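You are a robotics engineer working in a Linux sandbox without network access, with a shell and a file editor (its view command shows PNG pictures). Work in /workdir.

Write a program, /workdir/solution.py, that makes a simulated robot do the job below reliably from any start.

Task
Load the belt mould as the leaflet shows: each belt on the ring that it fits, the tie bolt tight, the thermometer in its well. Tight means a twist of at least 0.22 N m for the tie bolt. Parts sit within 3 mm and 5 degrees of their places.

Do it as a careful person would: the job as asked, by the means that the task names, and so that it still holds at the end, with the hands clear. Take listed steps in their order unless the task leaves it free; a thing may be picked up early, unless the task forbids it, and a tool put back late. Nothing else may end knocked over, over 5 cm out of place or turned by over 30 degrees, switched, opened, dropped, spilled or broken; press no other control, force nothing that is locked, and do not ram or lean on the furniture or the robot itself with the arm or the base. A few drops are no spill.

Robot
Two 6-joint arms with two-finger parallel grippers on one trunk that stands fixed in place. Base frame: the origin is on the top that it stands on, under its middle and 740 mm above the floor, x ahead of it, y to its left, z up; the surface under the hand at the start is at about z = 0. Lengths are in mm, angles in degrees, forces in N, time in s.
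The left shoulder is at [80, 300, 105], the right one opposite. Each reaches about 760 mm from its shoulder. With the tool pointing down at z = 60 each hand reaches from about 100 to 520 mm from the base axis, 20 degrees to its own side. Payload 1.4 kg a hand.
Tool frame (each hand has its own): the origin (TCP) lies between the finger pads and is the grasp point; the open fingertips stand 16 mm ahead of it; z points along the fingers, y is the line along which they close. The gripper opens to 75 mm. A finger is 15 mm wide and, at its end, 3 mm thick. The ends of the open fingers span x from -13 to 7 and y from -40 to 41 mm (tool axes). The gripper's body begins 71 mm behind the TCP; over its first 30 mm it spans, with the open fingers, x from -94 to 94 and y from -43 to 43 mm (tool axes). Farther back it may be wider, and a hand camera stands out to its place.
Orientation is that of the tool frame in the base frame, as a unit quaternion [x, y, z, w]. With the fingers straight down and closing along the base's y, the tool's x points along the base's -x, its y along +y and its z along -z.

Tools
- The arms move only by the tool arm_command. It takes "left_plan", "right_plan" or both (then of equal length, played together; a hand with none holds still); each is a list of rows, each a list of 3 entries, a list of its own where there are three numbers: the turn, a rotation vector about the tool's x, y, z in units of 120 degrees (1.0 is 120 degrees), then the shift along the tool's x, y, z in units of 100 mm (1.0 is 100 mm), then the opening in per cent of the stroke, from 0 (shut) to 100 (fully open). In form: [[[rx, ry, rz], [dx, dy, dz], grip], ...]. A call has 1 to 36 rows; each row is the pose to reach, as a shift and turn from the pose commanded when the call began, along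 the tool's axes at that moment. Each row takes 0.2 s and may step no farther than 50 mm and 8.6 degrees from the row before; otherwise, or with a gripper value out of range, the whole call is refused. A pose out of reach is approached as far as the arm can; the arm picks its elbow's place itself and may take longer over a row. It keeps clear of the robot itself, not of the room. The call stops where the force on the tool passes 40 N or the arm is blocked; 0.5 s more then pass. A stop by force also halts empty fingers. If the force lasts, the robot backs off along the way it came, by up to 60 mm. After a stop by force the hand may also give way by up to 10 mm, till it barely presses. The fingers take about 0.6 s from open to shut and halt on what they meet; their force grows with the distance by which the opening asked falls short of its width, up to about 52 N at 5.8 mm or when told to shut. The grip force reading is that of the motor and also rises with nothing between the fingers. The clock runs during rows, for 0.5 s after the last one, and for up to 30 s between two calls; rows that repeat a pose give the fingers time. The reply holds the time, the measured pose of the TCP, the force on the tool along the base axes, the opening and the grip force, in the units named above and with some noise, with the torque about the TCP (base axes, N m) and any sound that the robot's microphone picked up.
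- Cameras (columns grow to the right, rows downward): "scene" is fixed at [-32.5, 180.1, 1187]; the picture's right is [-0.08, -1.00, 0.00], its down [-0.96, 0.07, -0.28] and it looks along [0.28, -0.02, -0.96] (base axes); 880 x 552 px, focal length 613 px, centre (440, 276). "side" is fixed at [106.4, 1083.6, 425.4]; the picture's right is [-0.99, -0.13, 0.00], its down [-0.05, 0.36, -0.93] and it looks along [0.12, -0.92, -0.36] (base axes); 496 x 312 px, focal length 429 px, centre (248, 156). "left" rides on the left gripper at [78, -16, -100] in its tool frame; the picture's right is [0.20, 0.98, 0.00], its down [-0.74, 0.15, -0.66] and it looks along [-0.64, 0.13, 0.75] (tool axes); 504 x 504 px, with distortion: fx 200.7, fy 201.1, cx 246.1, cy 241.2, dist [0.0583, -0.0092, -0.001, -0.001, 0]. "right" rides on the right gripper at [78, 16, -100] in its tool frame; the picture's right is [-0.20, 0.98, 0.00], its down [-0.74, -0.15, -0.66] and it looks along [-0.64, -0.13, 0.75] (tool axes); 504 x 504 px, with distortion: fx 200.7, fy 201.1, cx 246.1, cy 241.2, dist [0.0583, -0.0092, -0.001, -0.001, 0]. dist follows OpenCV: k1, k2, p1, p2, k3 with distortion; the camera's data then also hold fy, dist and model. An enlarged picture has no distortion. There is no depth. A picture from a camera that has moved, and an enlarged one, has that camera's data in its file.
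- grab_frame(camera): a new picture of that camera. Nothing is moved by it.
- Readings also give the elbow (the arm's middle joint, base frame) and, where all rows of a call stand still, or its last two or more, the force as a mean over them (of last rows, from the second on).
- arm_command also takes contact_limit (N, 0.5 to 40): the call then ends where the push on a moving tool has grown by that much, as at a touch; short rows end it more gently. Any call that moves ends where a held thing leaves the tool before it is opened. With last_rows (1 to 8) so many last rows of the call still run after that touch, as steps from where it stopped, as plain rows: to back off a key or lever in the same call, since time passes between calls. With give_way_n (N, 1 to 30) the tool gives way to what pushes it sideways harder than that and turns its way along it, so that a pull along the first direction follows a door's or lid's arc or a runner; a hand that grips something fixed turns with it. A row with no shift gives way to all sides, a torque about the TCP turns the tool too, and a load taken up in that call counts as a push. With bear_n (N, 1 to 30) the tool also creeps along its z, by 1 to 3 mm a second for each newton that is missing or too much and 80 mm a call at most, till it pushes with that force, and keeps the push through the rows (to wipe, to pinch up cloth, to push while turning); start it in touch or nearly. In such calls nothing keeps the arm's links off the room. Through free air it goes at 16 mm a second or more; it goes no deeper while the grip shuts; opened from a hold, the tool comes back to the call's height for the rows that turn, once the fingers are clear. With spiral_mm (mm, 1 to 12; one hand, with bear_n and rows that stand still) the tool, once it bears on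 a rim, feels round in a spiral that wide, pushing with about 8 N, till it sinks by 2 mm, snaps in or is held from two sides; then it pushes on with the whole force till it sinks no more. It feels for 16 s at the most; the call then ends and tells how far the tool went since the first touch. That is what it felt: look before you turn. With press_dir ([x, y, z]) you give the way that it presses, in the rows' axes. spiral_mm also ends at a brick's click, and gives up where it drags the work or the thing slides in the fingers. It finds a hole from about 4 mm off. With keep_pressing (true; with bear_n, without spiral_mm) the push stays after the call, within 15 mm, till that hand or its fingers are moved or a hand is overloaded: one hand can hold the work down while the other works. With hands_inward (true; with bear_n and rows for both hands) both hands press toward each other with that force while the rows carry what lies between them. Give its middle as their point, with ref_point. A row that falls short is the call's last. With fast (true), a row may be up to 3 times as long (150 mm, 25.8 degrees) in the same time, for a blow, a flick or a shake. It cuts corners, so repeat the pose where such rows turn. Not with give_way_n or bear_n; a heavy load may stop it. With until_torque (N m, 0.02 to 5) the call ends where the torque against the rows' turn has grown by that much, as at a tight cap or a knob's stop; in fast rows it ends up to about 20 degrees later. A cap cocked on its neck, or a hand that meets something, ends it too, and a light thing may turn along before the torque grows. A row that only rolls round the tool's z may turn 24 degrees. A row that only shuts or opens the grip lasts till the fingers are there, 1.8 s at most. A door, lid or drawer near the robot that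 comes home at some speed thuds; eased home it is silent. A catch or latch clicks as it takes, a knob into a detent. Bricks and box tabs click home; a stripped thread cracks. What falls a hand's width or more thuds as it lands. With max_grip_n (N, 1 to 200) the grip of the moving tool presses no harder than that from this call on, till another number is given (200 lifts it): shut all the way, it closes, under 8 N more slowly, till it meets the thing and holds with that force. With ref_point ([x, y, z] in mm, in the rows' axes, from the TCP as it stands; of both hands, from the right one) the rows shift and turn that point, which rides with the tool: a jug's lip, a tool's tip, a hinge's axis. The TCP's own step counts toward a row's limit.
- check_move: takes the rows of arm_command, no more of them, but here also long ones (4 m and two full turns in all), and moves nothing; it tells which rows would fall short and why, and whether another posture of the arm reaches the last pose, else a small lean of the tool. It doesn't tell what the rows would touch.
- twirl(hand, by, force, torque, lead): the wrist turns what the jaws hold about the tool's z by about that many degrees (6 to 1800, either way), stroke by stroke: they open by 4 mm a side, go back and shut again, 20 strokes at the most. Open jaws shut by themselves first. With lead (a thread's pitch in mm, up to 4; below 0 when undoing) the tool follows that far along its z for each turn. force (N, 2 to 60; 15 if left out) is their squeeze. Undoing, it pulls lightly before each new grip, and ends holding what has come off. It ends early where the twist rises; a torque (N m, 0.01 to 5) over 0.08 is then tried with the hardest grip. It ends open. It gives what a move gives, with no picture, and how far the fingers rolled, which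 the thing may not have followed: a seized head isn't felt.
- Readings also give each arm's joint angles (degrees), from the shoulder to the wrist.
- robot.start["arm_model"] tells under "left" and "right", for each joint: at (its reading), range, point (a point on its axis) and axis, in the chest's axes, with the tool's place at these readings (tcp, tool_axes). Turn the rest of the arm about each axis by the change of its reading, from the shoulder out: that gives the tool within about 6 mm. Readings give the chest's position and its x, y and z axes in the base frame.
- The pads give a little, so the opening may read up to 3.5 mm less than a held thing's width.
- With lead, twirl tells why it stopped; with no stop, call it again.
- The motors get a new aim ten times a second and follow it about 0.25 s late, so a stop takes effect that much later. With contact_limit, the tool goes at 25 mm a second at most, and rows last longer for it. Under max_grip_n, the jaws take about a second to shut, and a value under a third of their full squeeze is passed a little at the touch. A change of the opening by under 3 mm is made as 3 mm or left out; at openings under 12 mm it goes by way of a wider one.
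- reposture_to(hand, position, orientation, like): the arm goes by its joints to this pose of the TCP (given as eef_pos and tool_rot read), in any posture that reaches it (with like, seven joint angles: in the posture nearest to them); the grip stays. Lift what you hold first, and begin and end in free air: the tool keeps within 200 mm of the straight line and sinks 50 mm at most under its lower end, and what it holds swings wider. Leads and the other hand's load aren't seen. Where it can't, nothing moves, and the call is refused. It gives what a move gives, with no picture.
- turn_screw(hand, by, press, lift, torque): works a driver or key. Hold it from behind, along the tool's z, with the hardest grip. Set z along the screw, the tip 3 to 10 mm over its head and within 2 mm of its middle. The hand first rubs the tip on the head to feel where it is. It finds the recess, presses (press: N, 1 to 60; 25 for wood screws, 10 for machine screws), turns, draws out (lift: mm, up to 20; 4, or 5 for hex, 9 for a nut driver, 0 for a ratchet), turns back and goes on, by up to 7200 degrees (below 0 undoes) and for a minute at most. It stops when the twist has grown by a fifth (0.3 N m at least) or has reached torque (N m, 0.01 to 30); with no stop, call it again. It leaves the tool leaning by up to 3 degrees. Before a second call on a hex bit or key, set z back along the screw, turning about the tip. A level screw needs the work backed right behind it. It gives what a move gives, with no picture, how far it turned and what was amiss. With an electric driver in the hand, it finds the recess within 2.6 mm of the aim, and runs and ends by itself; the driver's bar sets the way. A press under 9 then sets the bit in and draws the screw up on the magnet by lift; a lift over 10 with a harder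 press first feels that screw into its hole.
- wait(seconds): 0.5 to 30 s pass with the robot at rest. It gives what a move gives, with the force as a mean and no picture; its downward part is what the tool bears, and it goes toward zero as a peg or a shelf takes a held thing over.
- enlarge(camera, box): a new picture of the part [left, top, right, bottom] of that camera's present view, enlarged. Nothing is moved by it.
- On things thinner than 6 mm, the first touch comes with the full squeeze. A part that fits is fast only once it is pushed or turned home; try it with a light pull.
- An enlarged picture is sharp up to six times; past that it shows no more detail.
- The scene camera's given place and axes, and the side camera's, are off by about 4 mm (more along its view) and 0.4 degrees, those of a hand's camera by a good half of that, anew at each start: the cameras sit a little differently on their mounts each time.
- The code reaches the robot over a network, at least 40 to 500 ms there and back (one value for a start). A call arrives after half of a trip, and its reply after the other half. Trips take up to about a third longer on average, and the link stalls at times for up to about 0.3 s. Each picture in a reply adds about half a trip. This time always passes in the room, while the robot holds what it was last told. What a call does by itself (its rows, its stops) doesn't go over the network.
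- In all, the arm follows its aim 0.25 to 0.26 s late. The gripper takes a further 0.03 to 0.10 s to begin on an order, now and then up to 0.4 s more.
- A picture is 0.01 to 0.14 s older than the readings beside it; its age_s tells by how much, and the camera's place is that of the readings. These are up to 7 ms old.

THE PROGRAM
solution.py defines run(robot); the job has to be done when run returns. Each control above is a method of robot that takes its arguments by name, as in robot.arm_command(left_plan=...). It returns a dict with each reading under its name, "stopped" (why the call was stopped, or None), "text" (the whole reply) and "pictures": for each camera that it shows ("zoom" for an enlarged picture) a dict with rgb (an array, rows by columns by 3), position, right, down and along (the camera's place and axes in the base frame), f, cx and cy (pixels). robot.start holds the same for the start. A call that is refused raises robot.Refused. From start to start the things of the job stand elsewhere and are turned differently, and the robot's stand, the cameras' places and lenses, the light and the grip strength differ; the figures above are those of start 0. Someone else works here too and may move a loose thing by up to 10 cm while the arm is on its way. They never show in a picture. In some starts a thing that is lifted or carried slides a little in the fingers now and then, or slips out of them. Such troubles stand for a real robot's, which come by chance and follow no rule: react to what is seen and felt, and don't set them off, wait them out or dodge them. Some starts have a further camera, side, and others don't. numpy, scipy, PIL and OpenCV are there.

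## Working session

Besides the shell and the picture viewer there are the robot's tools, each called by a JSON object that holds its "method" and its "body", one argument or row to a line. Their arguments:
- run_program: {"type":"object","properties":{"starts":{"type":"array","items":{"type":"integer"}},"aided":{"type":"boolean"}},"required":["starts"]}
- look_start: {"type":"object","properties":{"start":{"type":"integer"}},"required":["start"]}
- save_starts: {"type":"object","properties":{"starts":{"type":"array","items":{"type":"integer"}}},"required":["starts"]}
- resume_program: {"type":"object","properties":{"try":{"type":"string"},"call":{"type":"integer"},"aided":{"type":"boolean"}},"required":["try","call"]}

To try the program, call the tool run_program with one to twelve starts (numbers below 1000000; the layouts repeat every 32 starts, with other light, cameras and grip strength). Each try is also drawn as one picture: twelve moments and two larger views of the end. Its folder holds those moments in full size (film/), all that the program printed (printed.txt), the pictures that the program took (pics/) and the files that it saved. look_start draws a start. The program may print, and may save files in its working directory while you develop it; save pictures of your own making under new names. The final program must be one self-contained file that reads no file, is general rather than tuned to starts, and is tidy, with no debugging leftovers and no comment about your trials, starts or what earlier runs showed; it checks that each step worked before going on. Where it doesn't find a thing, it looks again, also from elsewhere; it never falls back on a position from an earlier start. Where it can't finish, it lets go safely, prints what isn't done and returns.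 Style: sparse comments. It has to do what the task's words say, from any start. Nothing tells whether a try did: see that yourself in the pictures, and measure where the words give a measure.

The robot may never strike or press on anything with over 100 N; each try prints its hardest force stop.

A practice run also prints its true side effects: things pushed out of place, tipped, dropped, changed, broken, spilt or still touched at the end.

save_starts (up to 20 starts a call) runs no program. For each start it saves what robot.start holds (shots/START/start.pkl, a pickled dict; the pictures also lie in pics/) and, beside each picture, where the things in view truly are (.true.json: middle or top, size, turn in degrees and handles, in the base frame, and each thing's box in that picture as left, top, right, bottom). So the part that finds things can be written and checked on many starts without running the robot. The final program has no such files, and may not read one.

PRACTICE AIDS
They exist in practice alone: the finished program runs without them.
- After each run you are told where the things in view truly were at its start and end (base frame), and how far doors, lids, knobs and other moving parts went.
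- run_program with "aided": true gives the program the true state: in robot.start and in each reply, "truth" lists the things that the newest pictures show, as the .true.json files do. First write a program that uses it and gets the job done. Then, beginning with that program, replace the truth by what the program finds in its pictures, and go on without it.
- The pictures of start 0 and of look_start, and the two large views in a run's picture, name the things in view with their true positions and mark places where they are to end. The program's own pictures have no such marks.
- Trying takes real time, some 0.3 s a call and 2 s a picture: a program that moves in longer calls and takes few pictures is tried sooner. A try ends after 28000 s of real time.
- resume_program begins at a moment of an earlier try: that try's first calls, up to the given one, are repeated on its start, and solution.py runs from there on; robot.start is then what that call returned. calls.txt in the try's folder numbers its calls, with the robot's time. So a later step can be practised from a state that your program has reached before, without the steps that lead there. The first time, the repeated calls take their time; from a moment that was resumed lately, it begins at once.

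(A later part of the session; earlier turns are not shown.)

View /workdir/m.png

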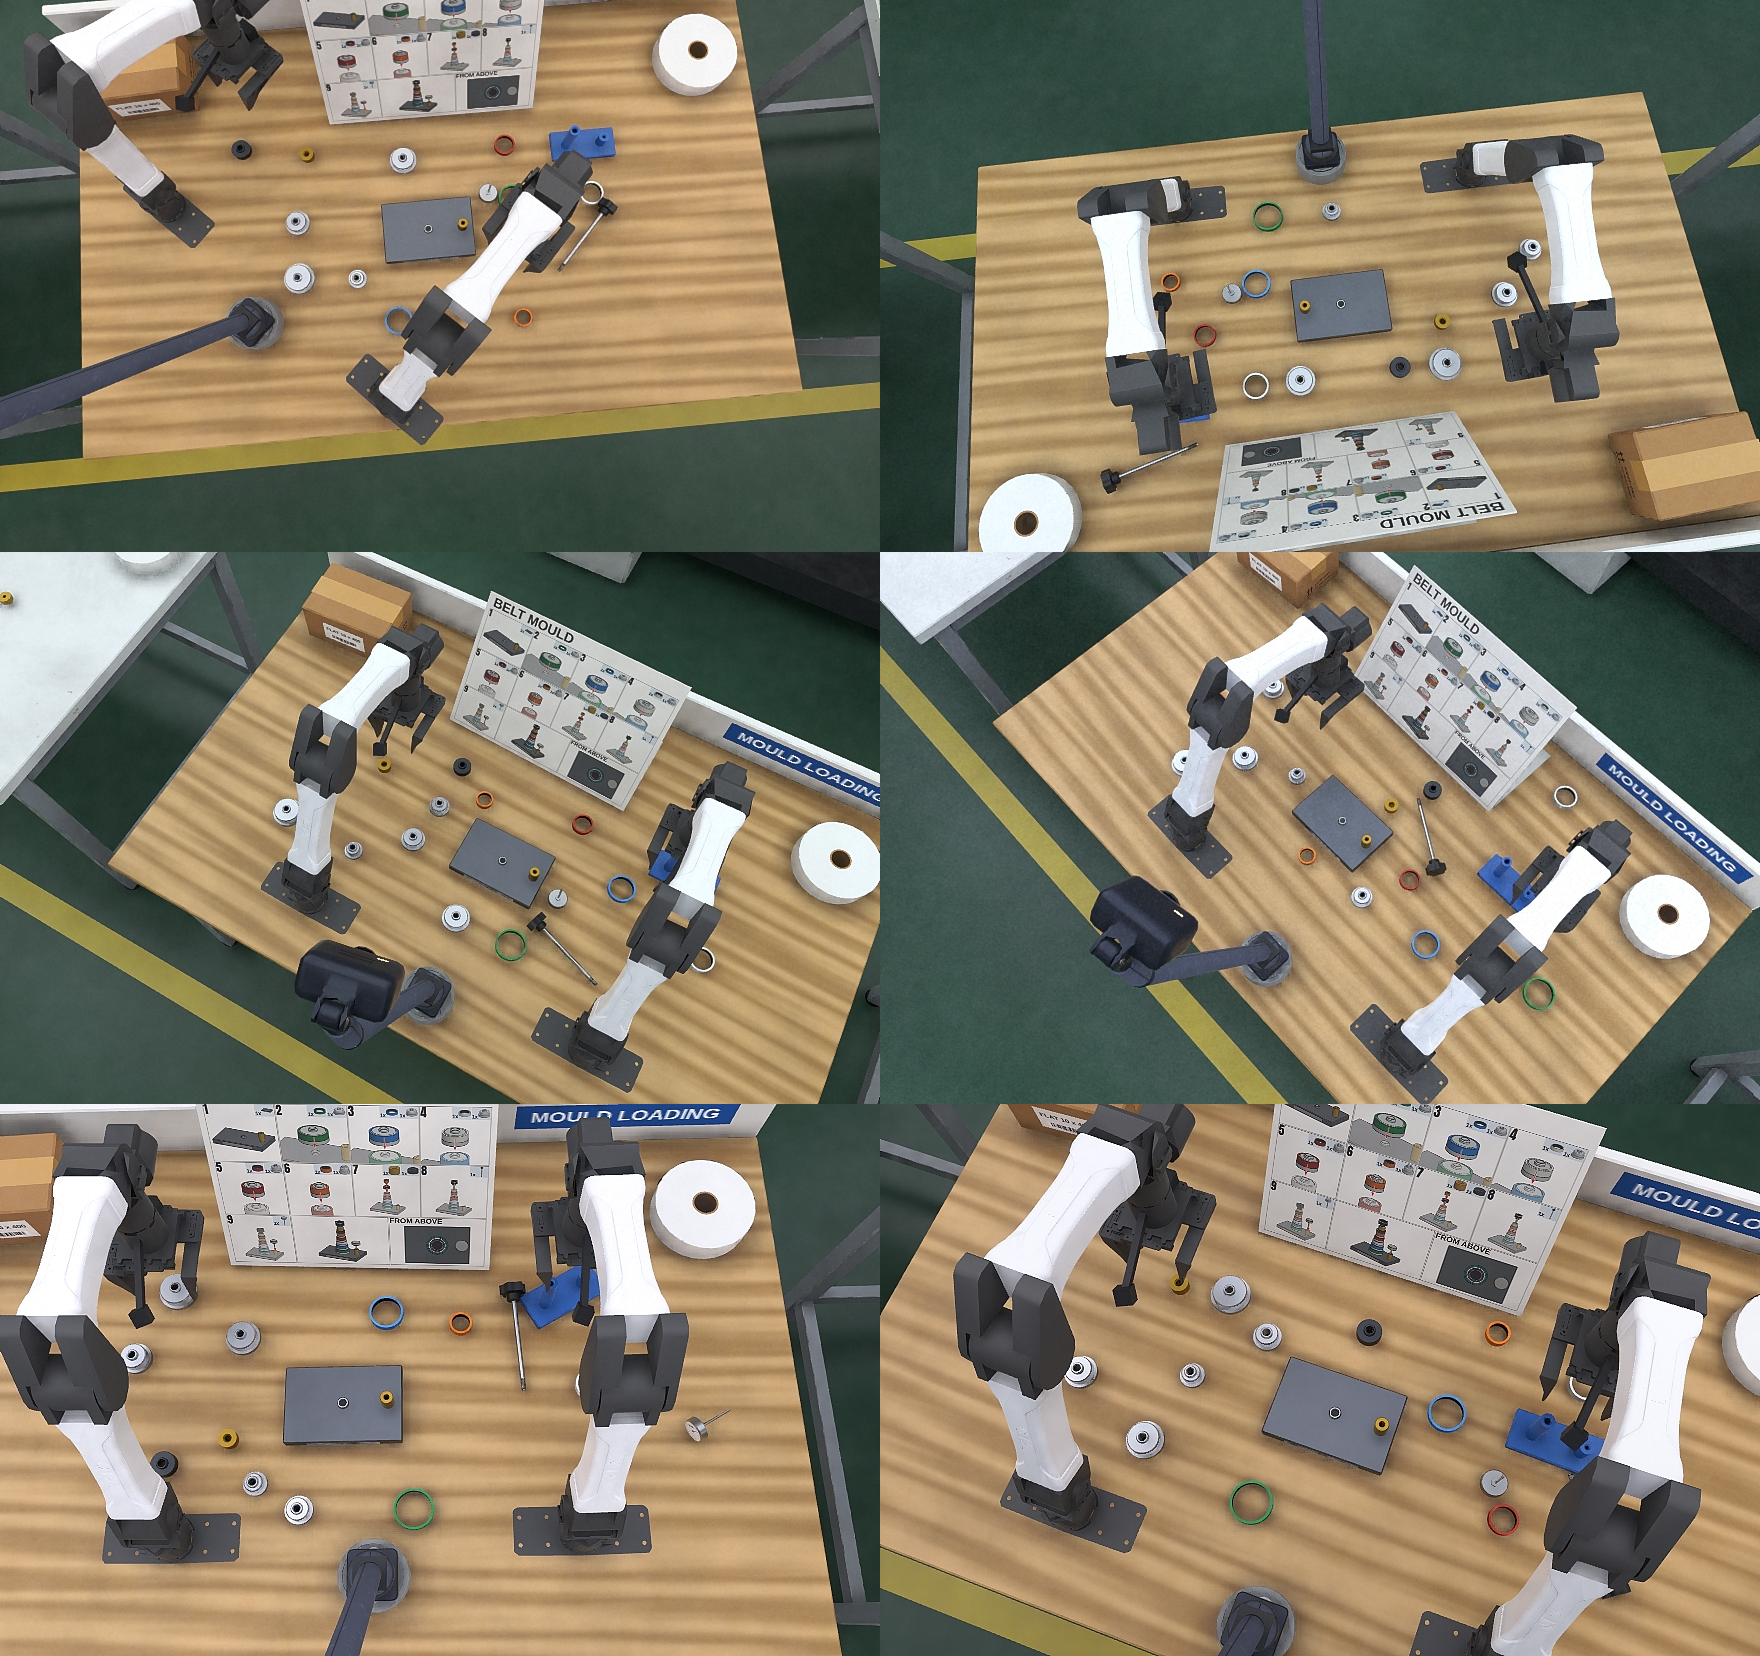

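```bash
cd /workdir; python3 -c "
from PIL import Image
W=Image.new('RGB',(880*2,552*3))
for k,i in enumerate([7,8,9,10,14,15]):
    W.paste(Image.open(f'shots/{i}/pics/000_scene.png'),((k%2)*880,(k//2)*552))
W.save('m2.png')"
```

```text
(no output)
```

View /workdir/m2.png

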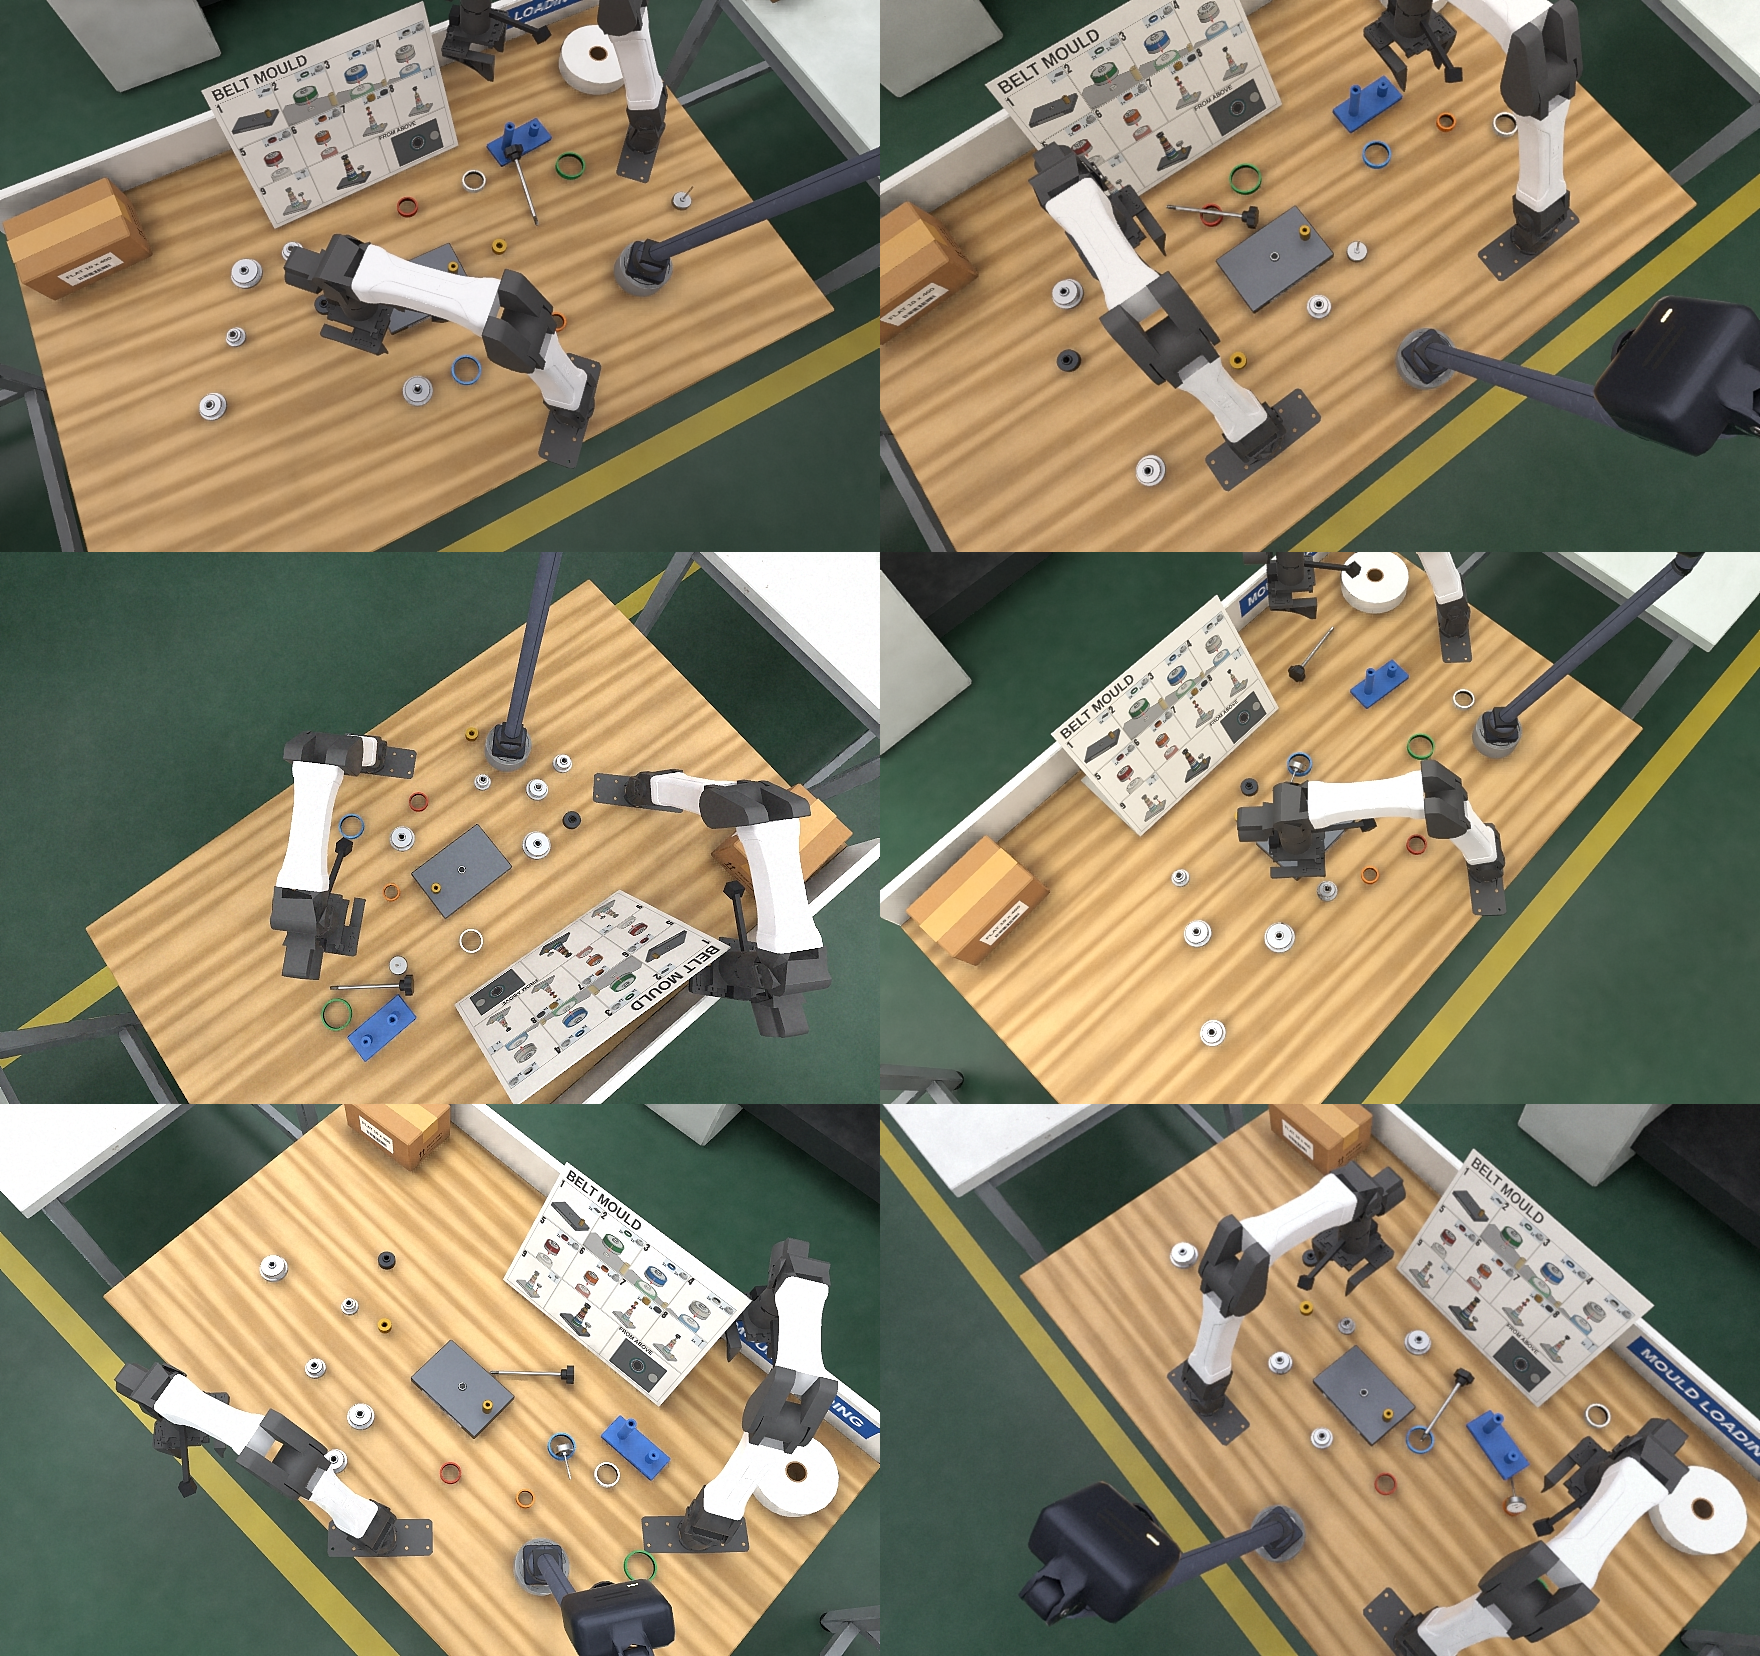

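{"method": "save_starts", "body": {
  "starts": [16,17,18,19,20,21,22,23,24,25,26,27,28,29,30,31,32,33,34,40]
}}

```text
shots/16: start.pkl, pics/000_scene.true.json, pics/000_right.true.json, pics/000_left.true.json, pics/000_side.true.json
shots/17: start.pkl, pics/000_scene.true.json, pics/000_right.true.json, pics/000_left.true.json, pics/000_side.true.json
shots/18: start.pkl, pics/000_scene.true.json, pics/000_right.true.json, pics/000_left.true.json, pics/000_side.true.json
shots/19: start.pkl, pics/000_scene.true.json, pics/000_right.true.json, pics/000_left.true.json, pics/000_side.true.json
shots/20: start.pkl, pics/000_scene.true.json, pics/000_right.true.json, pics/000_left.true.json, pics/000_side.true.json
shots/21: start.pkl, pics/000_scene.true.json, pics/000_right.true.json, pics/000_left.true.json, pics/000_side.true.json
shots/22: start.pkl, pics/000_scene.true.json, pics/000_right.true.json, pics/000_left.true.json, pics/000_side.true.json
shots/23: start.pkl, pics/000_scene.true.json, pics/000_right.true.json, pics/000_left.true.json, pics/000_side.true.json
shots/24: start.pkl, pics/000_scene.true.json, pics/000_right.true.json, pics/000_left.true.json, pics/000_side.true.json
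shots/25: start.pkl, pics/000_scene.true.json, pics/000_right.true.json, pics/000_left.true.json, pics/000_side.true.json
start 26: the simulator could not run this start; take another
shots/27: start.pkl, pics/000_scene.true.json, pics/000_right.true.json, pics/000_left.true.json, pics/000_side.true.json
shots/28: start.pkl, pics/000_scene.true.json, pics/000_right.true.json, pics/000_left.true.json, pics/000_side.true.json
shots/29: start.pkl, pics/000_scene.true.json, pics/000_right.true.json, pics/000_left.true.json, pics/000_side.true.json
shots/30: start.pkl, pics/000_scene.true.json, pics/000_right.true.json, pics/000_left.true.json, pics/000_side.true.json
shots/31: start.pkl, pics/000_scene.true.json, pics/000_right.true.json, pics/000_left.true.json, pics/000_side.true.json
shots/32: start.pkl, pics/000_scene.true.json, pics/000_right.true.json, pics/000_left.true.json, pics/000_side.true.json
shots/33: start.pkl, pics/000_scene.true.json, pics/000_right.true.json, pics/000_left.true.json, pics/000_side.true.json
shots/34: start.pkl, pics/000_scene.true.json, pics/000_right.true.json, pics/000_left.true.json, pics/000_side.true.json
shots/40: start.pkl, pics/000_scene.true.json, pics/000_right.true.json, pics/000_left.true.json, pics/000_side.true.json
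```

```bash
cd /workdir; cat > summ.py <<'E'
import json,glob,sys,pickle
for s in map(int,sys.argv[1:]):
    try: t=json.load(open(f'shots/{s}/pics/000_scene.true.json'))
    except: continue
    st=pickle.load(open(f'shots/{s}/start.pkl','rb'))
    c=st['pictures']['scene']
    print(s,'side' in st['pictures'],c['position'].round(),round(c['f']),end=' ')
    T={}
    for cam in st['pictures']:
        for x in json.load(open(f'shots/{s}/pics/000_{cam}.true.json'))['things']:
            T[(x['name'],x['size'][0])]=x
    print('; '.join(f"{x['name'].replace('mould ','').replace('uncured ','').replace('est ring','').replace(' ring','')[:9]} {','.join(str(int(v)) for v in x['centre'][:2])}"+(f" z{x['centre'][2]:.0f} y{int(x['yaw'])} t{x['tilt']}" if x['name'] in('tie bolt','bolt holder','mould base','dial thermometer') or x['tilt']>0 else '') for x in T.values()))
E
python3 summ.py $(seq 16 34) 40
python3 -c "
from PIL import Image
W=Image.new('RGB',(586*3,368*5))
for k,i in enumerate([16,17,18,19,20,21,22,23,24,25,27,28,29,30,31]):
    W.paste(Image.open(f'shots/{i}/pics/000_scene.png').resize((586,368),Image.LANCZOS),((k%3)*586,(k//3)*368))
W.save('m2.png')"
```

```text
16 True [ -45. -167. 1106.] 596 larg 298,315; belt 279,-192; large 443,-107; belt 133,-153; medium 479,369; belt 337,-279; small 295,177; belt 297,-498; small 455,136; belt 509,-419; cover 90,146; thrust co 237,389; dial ther 413,-260 z31 y169 t90; tie bolt 527,-290 z18 y-74 t89; bolt hold 442,-277 z45 y-96 t0; base 305,0 z24 y-90 t0
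17 True [ 179. -178. 1055.] 599 larg 156,243; belt 250,-166; large 190,143; belt 373,-261; medium 246,351; belt 113,-55; small 393,-38; belt 201,-34; small 186,35; belt 449,222; cover 411,294; thrust co 340,495; dial ther 334,-83 z19 y-104 t90; tie bolt 321,-202 z12 y-8 t84; bolt hold 455,-230 z45 y-90 t0; base 305,100 z24 y-90 t0
18 True [-167.  345. 1484.] 758 larg 303,535; belt 39,105; large 336,376; belt 141,43; medium -50,609; belt 373,183; small 216,526; belt 173,201; small 369,669; belt 389,98; cover 7,434; thrust co 342,303; dial ther 307,-4 z19 y179 t90; tie bolt 304,130 z12 y-157 t84; leaflet 527,376; roll of b 520,-230
19 True [ 100.  179. 1095.] 632 larg 446,235; belt 303,27; large 296,513; belt 588,-170; medium 452,525; belt 198,-155; small 438,106; belt 394,7; small 143,216; belt 291,-187; cover 313,595; thrust co 327,408; dial ther 406,-78 z34 y-58 t180; tie bolt 220,-31 z12 y82 t84; base 305,200 z24 y-90 t0; bolt hold 455,-130 z45 y-90 t0
20 True [-224. -528.  869.] 720 larg 352,392; belt 135,23; large 311,-93; belt 423,-80; medium 252,262; belt 93,-61; small 120,166; belt 302,-184; small 360,525; belt 375,-415; cover 205,357; thrust co 449,24; dial ther 519,-66 z34 y-26 t180; tie bolt 292,-363 z12 y148 t84; bolt hold 455,-230 z45 y-90 t0; base 305,100 z24 y-90 t0
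21 True [  96.  175. 1148.] 630 larg 505,458; belt 164,-11; large 207,360; belt 245,-391; medium 371,289; belt 289,-276; small 449,213; belt 304,-125; small 167,246; belt 411,25; cover 310,544; thrust co 328,486; dial ther 400,-415 z34 y127 t180; tie bolt 427,-186 z18 y-59 t88; bolt hold 455,-230 z45 y-90 t0; base 305,100 z24 y-90 t0
22 True [  51.  298. 1148.] 477 larg 276,589; belt 264,5; large 316,438; belt 128,-188; medium 535,523; belt 517,-208; small 173,485; belt 152,-78; small 440,425; belt 289,-178; cover 400,537; dial ther 374,-271 z34 y69 t180; tie bolt 412,58 z12 y-10 t84; base 305,200 z24 y-90 t0; bolt hold 364,-126 z45 y-85 t0; leaflet 622,211
23 True [  -6. -208. 1066.] 685 larg 350,143; belt 127,-55; large 286,255; belt 374,-181; medium 299,373; belt 456,-217; small 556,270; belt 261,-148; small 182,33; belt 531,-284; cover 411,402; thrust co 466,-3; dial ther 413,-222 z12 y-81 t72; tie bolt 370,-436 z12 y-49 t84; bolt hold 365,-312 z45 y-95 t0; base 305,0 z24 y-90 t0
24 True [ 215.  -18. 1154.] 644 larg 271,239; belt 172,31; large 410,327; belt 469,-61; medium 305,326; belt 550,-271; small 182,188; belt 292,-182; small 483,70; belt 196,-150; cover 459,427; thrust co 168,314; dial ther 235,-165 z34 y101 t180; tie bolt 199,-41 z12 y21 t84; bolt hold 455,-230 z45 y-90 t0; base 305,100 z24 y-90 t0
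25 True [ 333.  458. 1159.] 478 larg 348,377; belt 252,161; large 615,499; belt 379,-279; medium 508,323; belt 473,-210; small 518,149; belt 121,-1; small 823,298; belt 188,-31; cover 698,274; thrust co 609,170; dial ther 288,-18 z34 y114 t180; tie bolt 371,-238 z12 y97 t84; base 428,209 z24 y-135 t0; bolt hold 301,-131 z45 y-135 t0
27 True [ 373.  251. 1124.] 499 larg 532,259; belt 245,186; large 266,359; belt 130,-29; medium 504,531; belt 204,-153; small 604,379; belt 337,265; small 442,330; belt 85,143; cover 535,106; thrust co 412,485; dial ther 231,-211 z19 y-150 t90; tie bolt 358,-47 z15 y21 t83; base 392,173 z24 y-135 t0; roll of b 205,-460
28 True [ 100. -130. 1102.] 638 larg 467,273; belt 465,-187; large 241,268; belt 456,-440; medium 427,401; belt 213,-471; small 310,362; belt 331,-172; small 197,-55; belt 415,18; cover 514,4; thrust co 346,185; dial ther 571,-212 z34 y-70 t180; tie bolt 462,-386 z17 y122 t88; bolt hold 455,-330 z45 y-90 t0; base 305,0 z24 y-90 t0
29 True [  -4. -149. 1135.] 649 larg 95,125; belt 539,-354; large 423,74; belt 237,-428; medium 462,196; belt 439,-157; small 233,184; belt 174,-15; small 378,358; belt 323,-228; cover 441,283; thrust co 303,250; dial ther 347,-192 z34 y-162 t180; tie bolt 418,-56 z12 y-26 t84; bolt hold 455,-330 z45 y-90 t0; base 305,0 z24 y-90 t0
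30 True [ 795.  205. 1424.] 758 larg 405,388; belt 404,-79; large 225,535; belt 448,4; medium 172,286; belt 144,-38; small 298,-44; belt 289,-143; small 350,302; belt 302,-370; cover 237,245; thrust co 385,227; dial ther 323,-332 z34 y110 t180; tie bolt 467,-310 z12 y163 t84; bolt hold 416,-225 z45 y-73 t0; base 305,100 z24 y-90 t0
31 True [-191.  -54. 1452.] 758 larg 370,266; belt 221,-77; large 437,134; belt 464,-6; medium 267,468; belt 345,-49; small 255,346; belt 466,-102; small 139,383; belt 220,-397; cover 448,548; thrust co 193,134; dial ther 360,-132 z34 y79 t180; tie bolt 408,-312 z19 y-95 t79; bolt hold 499,-222 z45 y-102 t0; base 305,100 z24 y-90 t0
32 True [  25.  141. 1206.] 641 larg 167,234; belt 151,83; large 423,148; belt 555,-265; medium 320,329; belt 462,-383; small 383,523; belt 411,18; small 172,412; belt 321,-124; cover 476,253; thrust co 486,-29; dial ther 606,-382 z34 y-117 t180; tie bolt 301,-312 z12 y32 t84; bolt hold 455,-230 z45 y-90 t0; base 305,100 z24 y-90 t0
33 True [ 197. -256. 1120.] 489 larg 119,-4; belt 516,-229; large 436,-5; belt 182,-209; medium 201,74; belt 627,-342; small 283,-287; belt 593,-143; small 192,-93; belt 342,-393; cover 242,262; thrust co 319,152; dial ther 493,-182 z34 y106 t180; tie bolt 544,-386 z12 y122 t84; base 357,-138 z24 y-45 t0; medium bo 223,506
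34 True [-156.  259. 1440.] 758 larg 439,178; belt 107,-119; large 436,-93; belt 242,-155; medium 322,315; belt 436,-175; small 239,383; belt 330,-262; small 111,8; belt 218,-319; cover 435,93; thrust co 360,186; dial ther 255,-204 z34 y-54 t180; tie bolt 548,-371 z12 y31 t84; bolt hold 455,-330 z45 y-90 t0; base 305,0 z24 y-90 t0
40 True [ -656. -1022.  1186.] 758 larg 421,331; belt 467,53; large 474,435; belt 359,-176; medium 130,479; belt 260,-415; small 186,90; belt 445,145; small 307,293; belt 332,-327; cover 369,495; thrust co 192,259; dial ther 227,-27 z34 y-30 t180; tie bolt 445,143 z17 y81 t87; bolt hold 455,-230 z45 y-90 t0; base 305,100 z24 y-90 t0
```

View /workdir/m2.png

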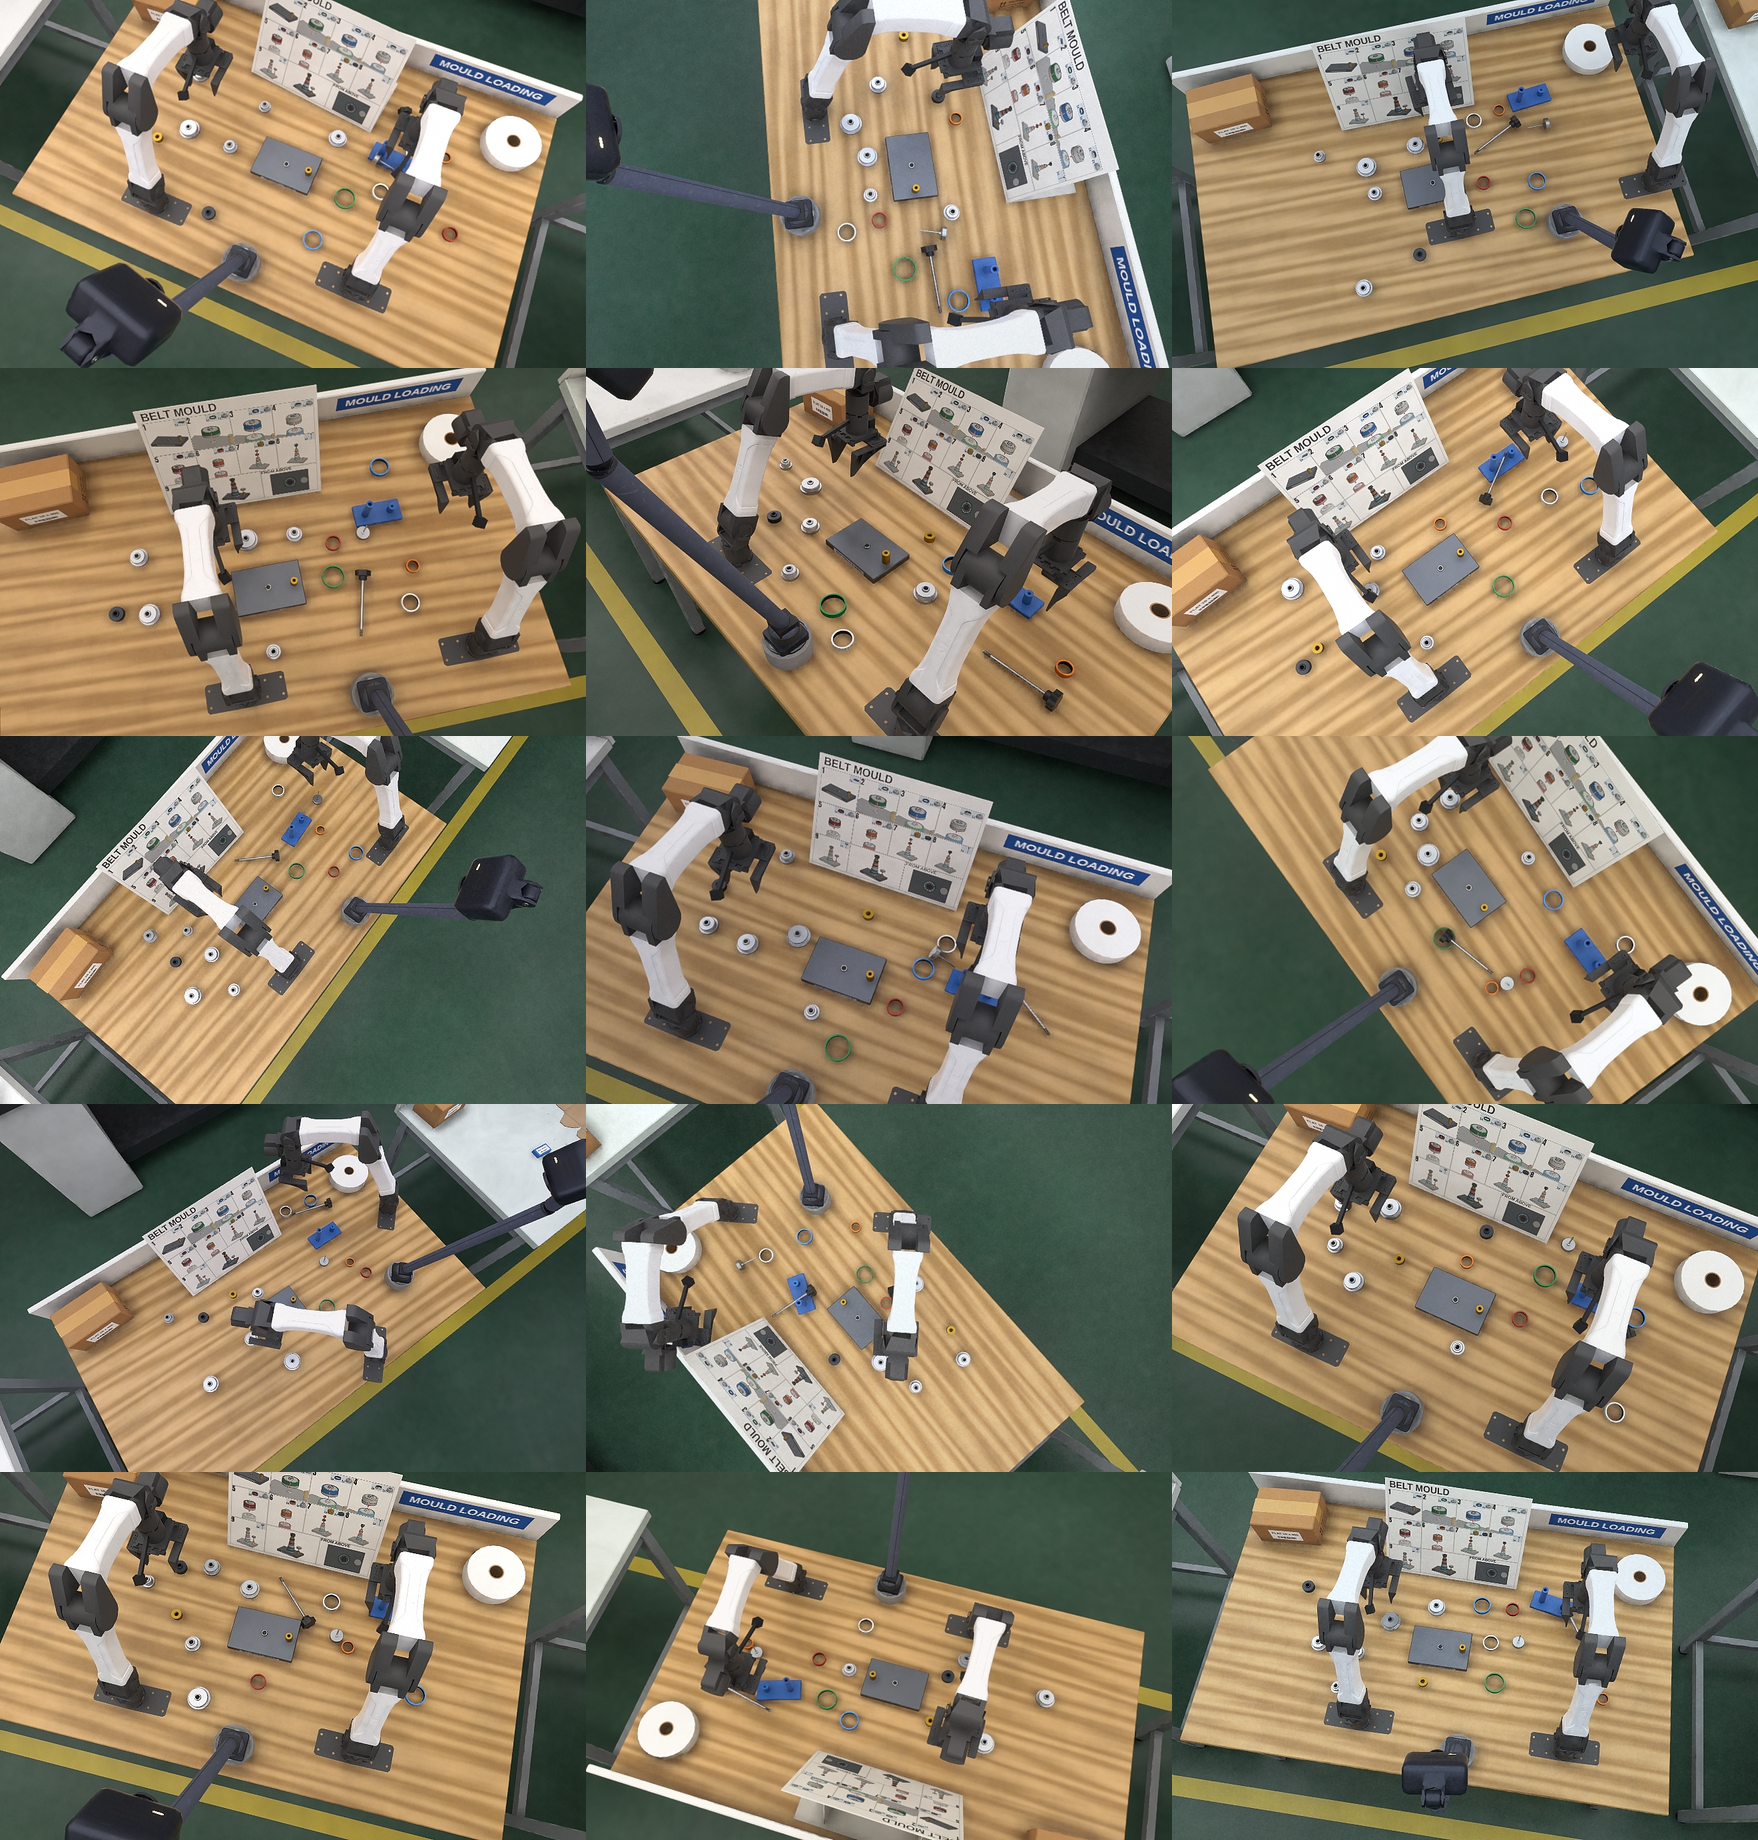

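```bash
cd /workdir; cat > solution.py <<'E'
import numpy as np, time, os
from PIL import Image
def run(robot):
    print(os.cpu_count(), os.getcwd(), os.listdir('.'))
    for cam,b in [('left',[255,38,345,128]),('left',[55,130,145,220]),('left',[160,190,250,280]),('right',[30,0,150,120]),('right',[200,0,320,120]),('right',[400,0,490,90]),('right',[240,150,390,300]),('right',[420,160,504,244]),('right',[172,265,256,349]),
         ('side',[85,238,168,290]),('side',[235,183,318,245]),('side',[180,130,270,190]),('side',[100,160,183,212]),('side',[140,95,223,150]),('left',[60,170,420,504])]:
        t=time.time()
        r=robot.enlarge(camera=cam,box=b)
        p=r['pictures']['zoom']
        print(r['text'], {k:v for k,v in p.items() if k!='rgb'}, p['rgb'].shape, time.time()-t)
    t=time.time()
    r=robot.arm_command(left_plan=[[[0,0,0],[0,0,-0.2*k],100] for k in (1,2,3)])
    print(r['text'],list(r),list(r['pictures']),time.time()-t)
    r=robot.wait(seconds=1)
    print(r['text'],list(r),time.time()-t)
    r=robot.check_move(left_plan=[[[0,0,0],[0,0,-0.5*k],100] for k in (1,2,3)])
    print(r)
    r=robot.grab_frame(camera='left')
    print(r['text'],list(r),time.time()-t)
E
```

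```text
(no output)
```

{"method": "run_program", "body": {
  "starts": [0]
}}

```text
start 0: the program ran to its end; ended at 12 s after 19 calls; force stops 0; side effects: none; picture: runs/004_start0/film.png
truly, at the start (base frame, mm): largest mould ring middle [167.0, 234.0, 13.0], turned -67.0 degrees; uncured belt middle [151.0, 83.0, 6.0], turned -8.0 degrees; large mould ring middle [423.0, 148.0, 13.0], turned -117.0 degrees; uncured belt middle [555.0, -265.0, 6.0], turned 108.0 degrees; medium mould ring middle [320.0, 329.0, 13.0], turned -162.0 degrees; uncured belt middle [462.0, -383.0, 6.0], turned 103.0 degrees; small mould ring middle [383.0, 523.0, 13.0], turned 25.0 degrees; uncured belt middle [411.0, 18.0, 6.0], turned 110.0 degrees; smallest mould ring middle [172.0, 412.0, 13.0], turned -86.0 degrees; uncured belt middle [321.0, -124.0, 6.0], turned 156.0 degrees; mould cover middle [476.0, 253.0, 10.0], turned 76.0 degrees; thrust collar middle [486.0, -29.0, 8.0], turned 46.0 degrees; dial thermometer middle [606.0, -382.0, 34.0], turned -117.0 degrees; tie bolt middle [301.0, -312.0, 12.0], turned 32.0 degrees; bolt holder middle [455.0, -230.0, 45.0], turned -90.0 degrees; mould base middle [305.0, 100.0, 24.0], turned -90.0 degrees
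truly, at the end (base frame, mm): largest mould ring middle [167.0, 234.0, 13.0], turned -67.0 degrees; uncured belt middle [151.0, 83.0, 6.0], turned -8.0 degrees; large mould ring middle [423.0, 148.0, 13.0], turned -117.0 degrees; uncured belt middle [555.0, -265.0, 6.0], turned 108.0 degrees; medium mould ring middle [320.0, 329.0, 13.0], turned -162.0 degrees; uncured belt middle [462.0, -383.0, 6.0], turned 103.0 degrees; small mould ring middle [383.0, 523.0, 13.0], turned 25.0 degrees; uncured belt middle [411.0, 18.0, 6.0], turned 110.0 degrees; smallest mould ring middle [172.0, 412.0, 13.0], turned -86.0 degrees; uncured belt middle [321.0, -124.0, 6.0], turned 156.0 degrees; mould cover middle [476.0, 253.0, 10.0], turned 76.0 degrees; thrust collar middle [486.0, -29.0, 8.0], turned 46.0 degrees; dial thermometer middle [606.0, -382.0, 34.0], turned -117.0 degrees; tie bolt middle [301.0, -312.0, 12.0], turned 32.0 degrees; bolt holder middle [455.0, -230.0, 45.0], turned -90.0 degrees; mould base middle [305.0, 100.0, 24.0], turned -90.0 degrees
01, 0.03]
right_gripper_width: 74.9
right_gripper_force: 0.1
right_joint angles: [0.6, 26.3, 0.0, 73.8, 81.7, 89.5, 0.7]
right_elbow: [197.1, -298.9, 341.8]
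left joints allow a turn about the tool's z of: [120.0, -120.0]
chest position: [0.0, 0.0, 104.9]
chest axes: [[1.0, 0.0, 0.0], [0.0, 1.0, 0.0], [0.0, 0.0, 1.0]] ['stopped', 'text', 'time_s', 'left_eef_pos', 'left_tool_rot', 'left_force', 'left_wrist_torque', 'left_gripper_width', 'left_gripper_force', 'left_joint angles', 'left_elbow', 'left hand out of reach, approached as far as the arm can', 'right_eef_pos', 'right_tool_rot', 'right_force', 'right_wrist_torque', 'right_gripper_width', 'right_gripper_force', 'right_joint angles', 'right_elbow', "left joints allow a turn about the tool's z of", 'chest position', 'chest axes', 'pictures'] [] 0.7848961353302002
time_s: 10.7
left_eef_pos: [394.2, 295.5, 151.4]
left_tool_rot: [-0.001, 1.0, -0.004, -0.004]
left_force: [-3.3, 0.6, -1.5]
left_mean force: [-3.02, -0.35, -1.65]
left_wrist_torque: [0.0, 0.0, 0.04]
left_gripper_width: 74.9
left_gripper_force: 0.0
left_joint angles: [0.4, 25.2, 0.0, 67.8, 87.5, 89.5, 0.6]
left_elbow: [191.9, 299.1, 344.0]
right_eef_pos: [397.3, -294.3, 119.0]
right_tool_rot: [0.001, 1.0, 0.004, -0.016]
right_force: [0.3, 1.1, -0.1]
right_mean force: [-0.17, 0.09, 0.11]
right_wrist_torque: [0.02, 0.02, 0.0]
right_gripper_width: 74.9
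right_gripper_force: 0.1
right_joint angles: [0.6, 26.3, 0.0, 73.8, 81.7, 89.5, 0.7]
right_elbow: [197.1, -298.9, 341.8]
chest position: [0.0, 0.0, 104.9]
chest axes: [[1.0, 0.0, 0.0], [0.0, 1.0, 0.0], [0.0, 0.0, 1.0]] ['stopped', 'text', 'time_s', 'left_eef_pos', 'left_tool_rot', 'left_force', 'left_mean force', 'left_wrist_torque', 'left_gripper_width', 'left_gripper_force', 'left_joint angles', 'left_elbow', 'right_eef_pos', 'right_tool_rot', 'right_force', 'right_mean force', 'right_wrist_torque', 'right_gripper_width', 'right_gripper_force', 'right_joint angles', 'right_elbow', 'chest position', 'chest axes', 'pictures'] 1.5587353706359863
{'stopped': None, 'text': 'left hand would fall short: row 1, 2, 3 (row 1: joint 4 at its end (1 is at the shoulder); short by 50.0 mm and 0.0 degrees; no clear posture reaches the last pose from here)', 'left hand would fall short': 'row 1, 2, 3 (row 1: joint 4 at its end (1 is at the shoulder); short by 50.0 mm and 0.0 degrees; no clear posture reaches the last pose from here)', 'pictures': {}}
taken ['stopped', 'text', 'taken', 'pictures'] 3.278218984603882
```

```bash
cd /workdir; head -1 runs/004_start0/printed.txt; sed -n 2,30p runs/004_start0/printed.txt | cut -c1-60,250-420 | head -32; ls runs/004_start0/pics | tr '\n' ' '; cat > mont.py <<'E'
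import sys
from PIL import Image
def mont(files,out,cols=3,w=504,h=None):
    ims=[Image.open(f).convert('RGB') for f in files]
    h=h or w
    W=Image.new('RGB',(w*cols,h*((len(ims)+cols-1)//cols)))
    for k,im in enumerate(ims):
        s=min(w/im.width,h/im.height)
        W.paste(im.resize((int(im.width*s),int(im.height*s)),Image.LANCZOS),((k%cols)*w,(k//cols)*h))
    W.save(out)
if __name__=='__main__':
    mont(sys.argv[4:],'m.png',int(sys.argv[1]),int(sys.argv[2]),int(sys.argv[3]))
E
python3 mont.py 3 504 504 runs/004_start0/pics/00[1-9]_zoom.png; cp m.png m2.png;  python3 mont.py 3 496 330 runs/004_start0/pics/01[0-5]_zoom.png
```

```text
2 /workdir/runs/004_start0 ['.link', 'solution.py', 'printed.txt', 'pics']
5.76 times; it has an f, cx and cy of its own {'position': a': 1124.4, 'age_s': 0.041} (504, 504, 3) 1.425504446029663
5.76 times; it has an f, cx and cy of its own {'position': ay': 619.9, 'age_s': 0.026} (504, 504, 3) 1.0242068767547607
5.63 times; it has an f, cx and cy of its own {'position': a': 286.3, 'age_s': 0.027} (504, 504, 3) 0.9657938480377197
4.46 times; it has an f, cx and cy of its own {'position': a 903.5, 'cy': 1006.0, 'age_s': 0.053} (504, 504, 3) 1.0774788856506348
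4.31 times; it has an f, cx and cy of its own {'position': a 193.4, 'cy': 993.1, 'age_s': 0.041} (504, 504, 3) 0.9255423545837402
6.00 times; it has an f, cx and cy of its own {'position': a: -861.8, 'cy': 1344.3, 'age_s': 0.042} (504, 504, 3) 0.9347879886627197
3.40 times; it has an f, cx and cy of its own {'position': a 23.7, 'cy': 305.4, 'age_s': 0.053} (504, 504, 3) 0.9666202068328857
6.26 times; it has an f, cx and cy of its own {'position': a: -1031.4, 'cy': 485.8, 'age_s': 0.034} (504, 504, 3) 0.9247572422027588
6.05 times; it has an f, cx and cy of its own {'position': a: 444.2, 'cy': -140.3, 'age_s': 0.049} (504, 504, 3) 0.8685243129730225
5.98 times; it has an f, cx and cy of its own {'position': a1, 'cy': -489.4, 'age_s': 0.066} (312, 496, 3) 0.7346725463867188
5.03 times; it has an f, cx and cy of its own {'position': a6, 'cy': -135.9, 'age_s': 0.091} (312, 496, 3) 0.6151230335235596
5.20 times; it has an f, cx and cy of its own {'position': a6, 'cy': 135.2, 'age_s': 0.059} (312, 496, 3) 0.8957014083862305
5.98 times; it has an f, cx and cy of its own {'position': a4, 'cy': -23.3, 'age_s': 0.113} (312, 496, 3) 0.5620293617248535
5.67 times; it has an f, cx and cy of its own {'position': a2, 'cy': 346.0, 'age_s': 0.071} (312, 496, 3) 0.6076397895812988
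1.46 times; it has an f, cx and cy of its own {'position': a: 142.2, 'age_s': 0.02} (504, 504, 3) 1.1603119373321533
time_s: 8.9
left_eef_pos: [394.0, 295.6, 151.5]
left_tool_rot: [-0.001, 1.0, -0.004, -0.004]
left_force: [-4.1, -0.5, -3.2]
left_wrist_torque: [-0.04, -0.03, 0.06]
left_gripper_width: 74.9
left_gripper_force: 0.0
left_joint angles: [0.4, 25.2, 0.0, 67.8, 87.5, 89.5, 0.5]
left_elbow: [191.9, 299.1, 344.0]
left hand out of reach, approached as far as the arm can: ro
right_eef_pos: [397.3, -294.3, 119.0]
right_tool_rot: [0.001, 1.0, 0.004, -0.016]
right_force: [-0.6, -0.1, 0.1]
right_wrist_torque: [0.0, -0.01, 0.03]
000_left.json 000_left.png 000_right.json 000_right.png 000_scene.json 000_scene.png 000_side.json 000_side.png 001_zoom.json 001_zoom.png 002_zoom.json 002_zoom.png 003_zoom.json 003_zoom.png 004_zoom.json 004_zoom.png 005_zoom.json 005_zoom.png 006_zoom.json 006_zoom.png 007_zoom.json 007_zoom.png 008_zoom.json 008_zoom.png 009_zoom.json 009_zoom.png 010_zoom.json 010_zoom.png 011_zoom.json 011_zoom.png 013_zoom.json 013_zoom.png 014_zoom.json 014_zoom.png 015_zoom.json 015_zoom.png 016_zoom.json 016_zoom.png 021_left.json 021_left.png 
```

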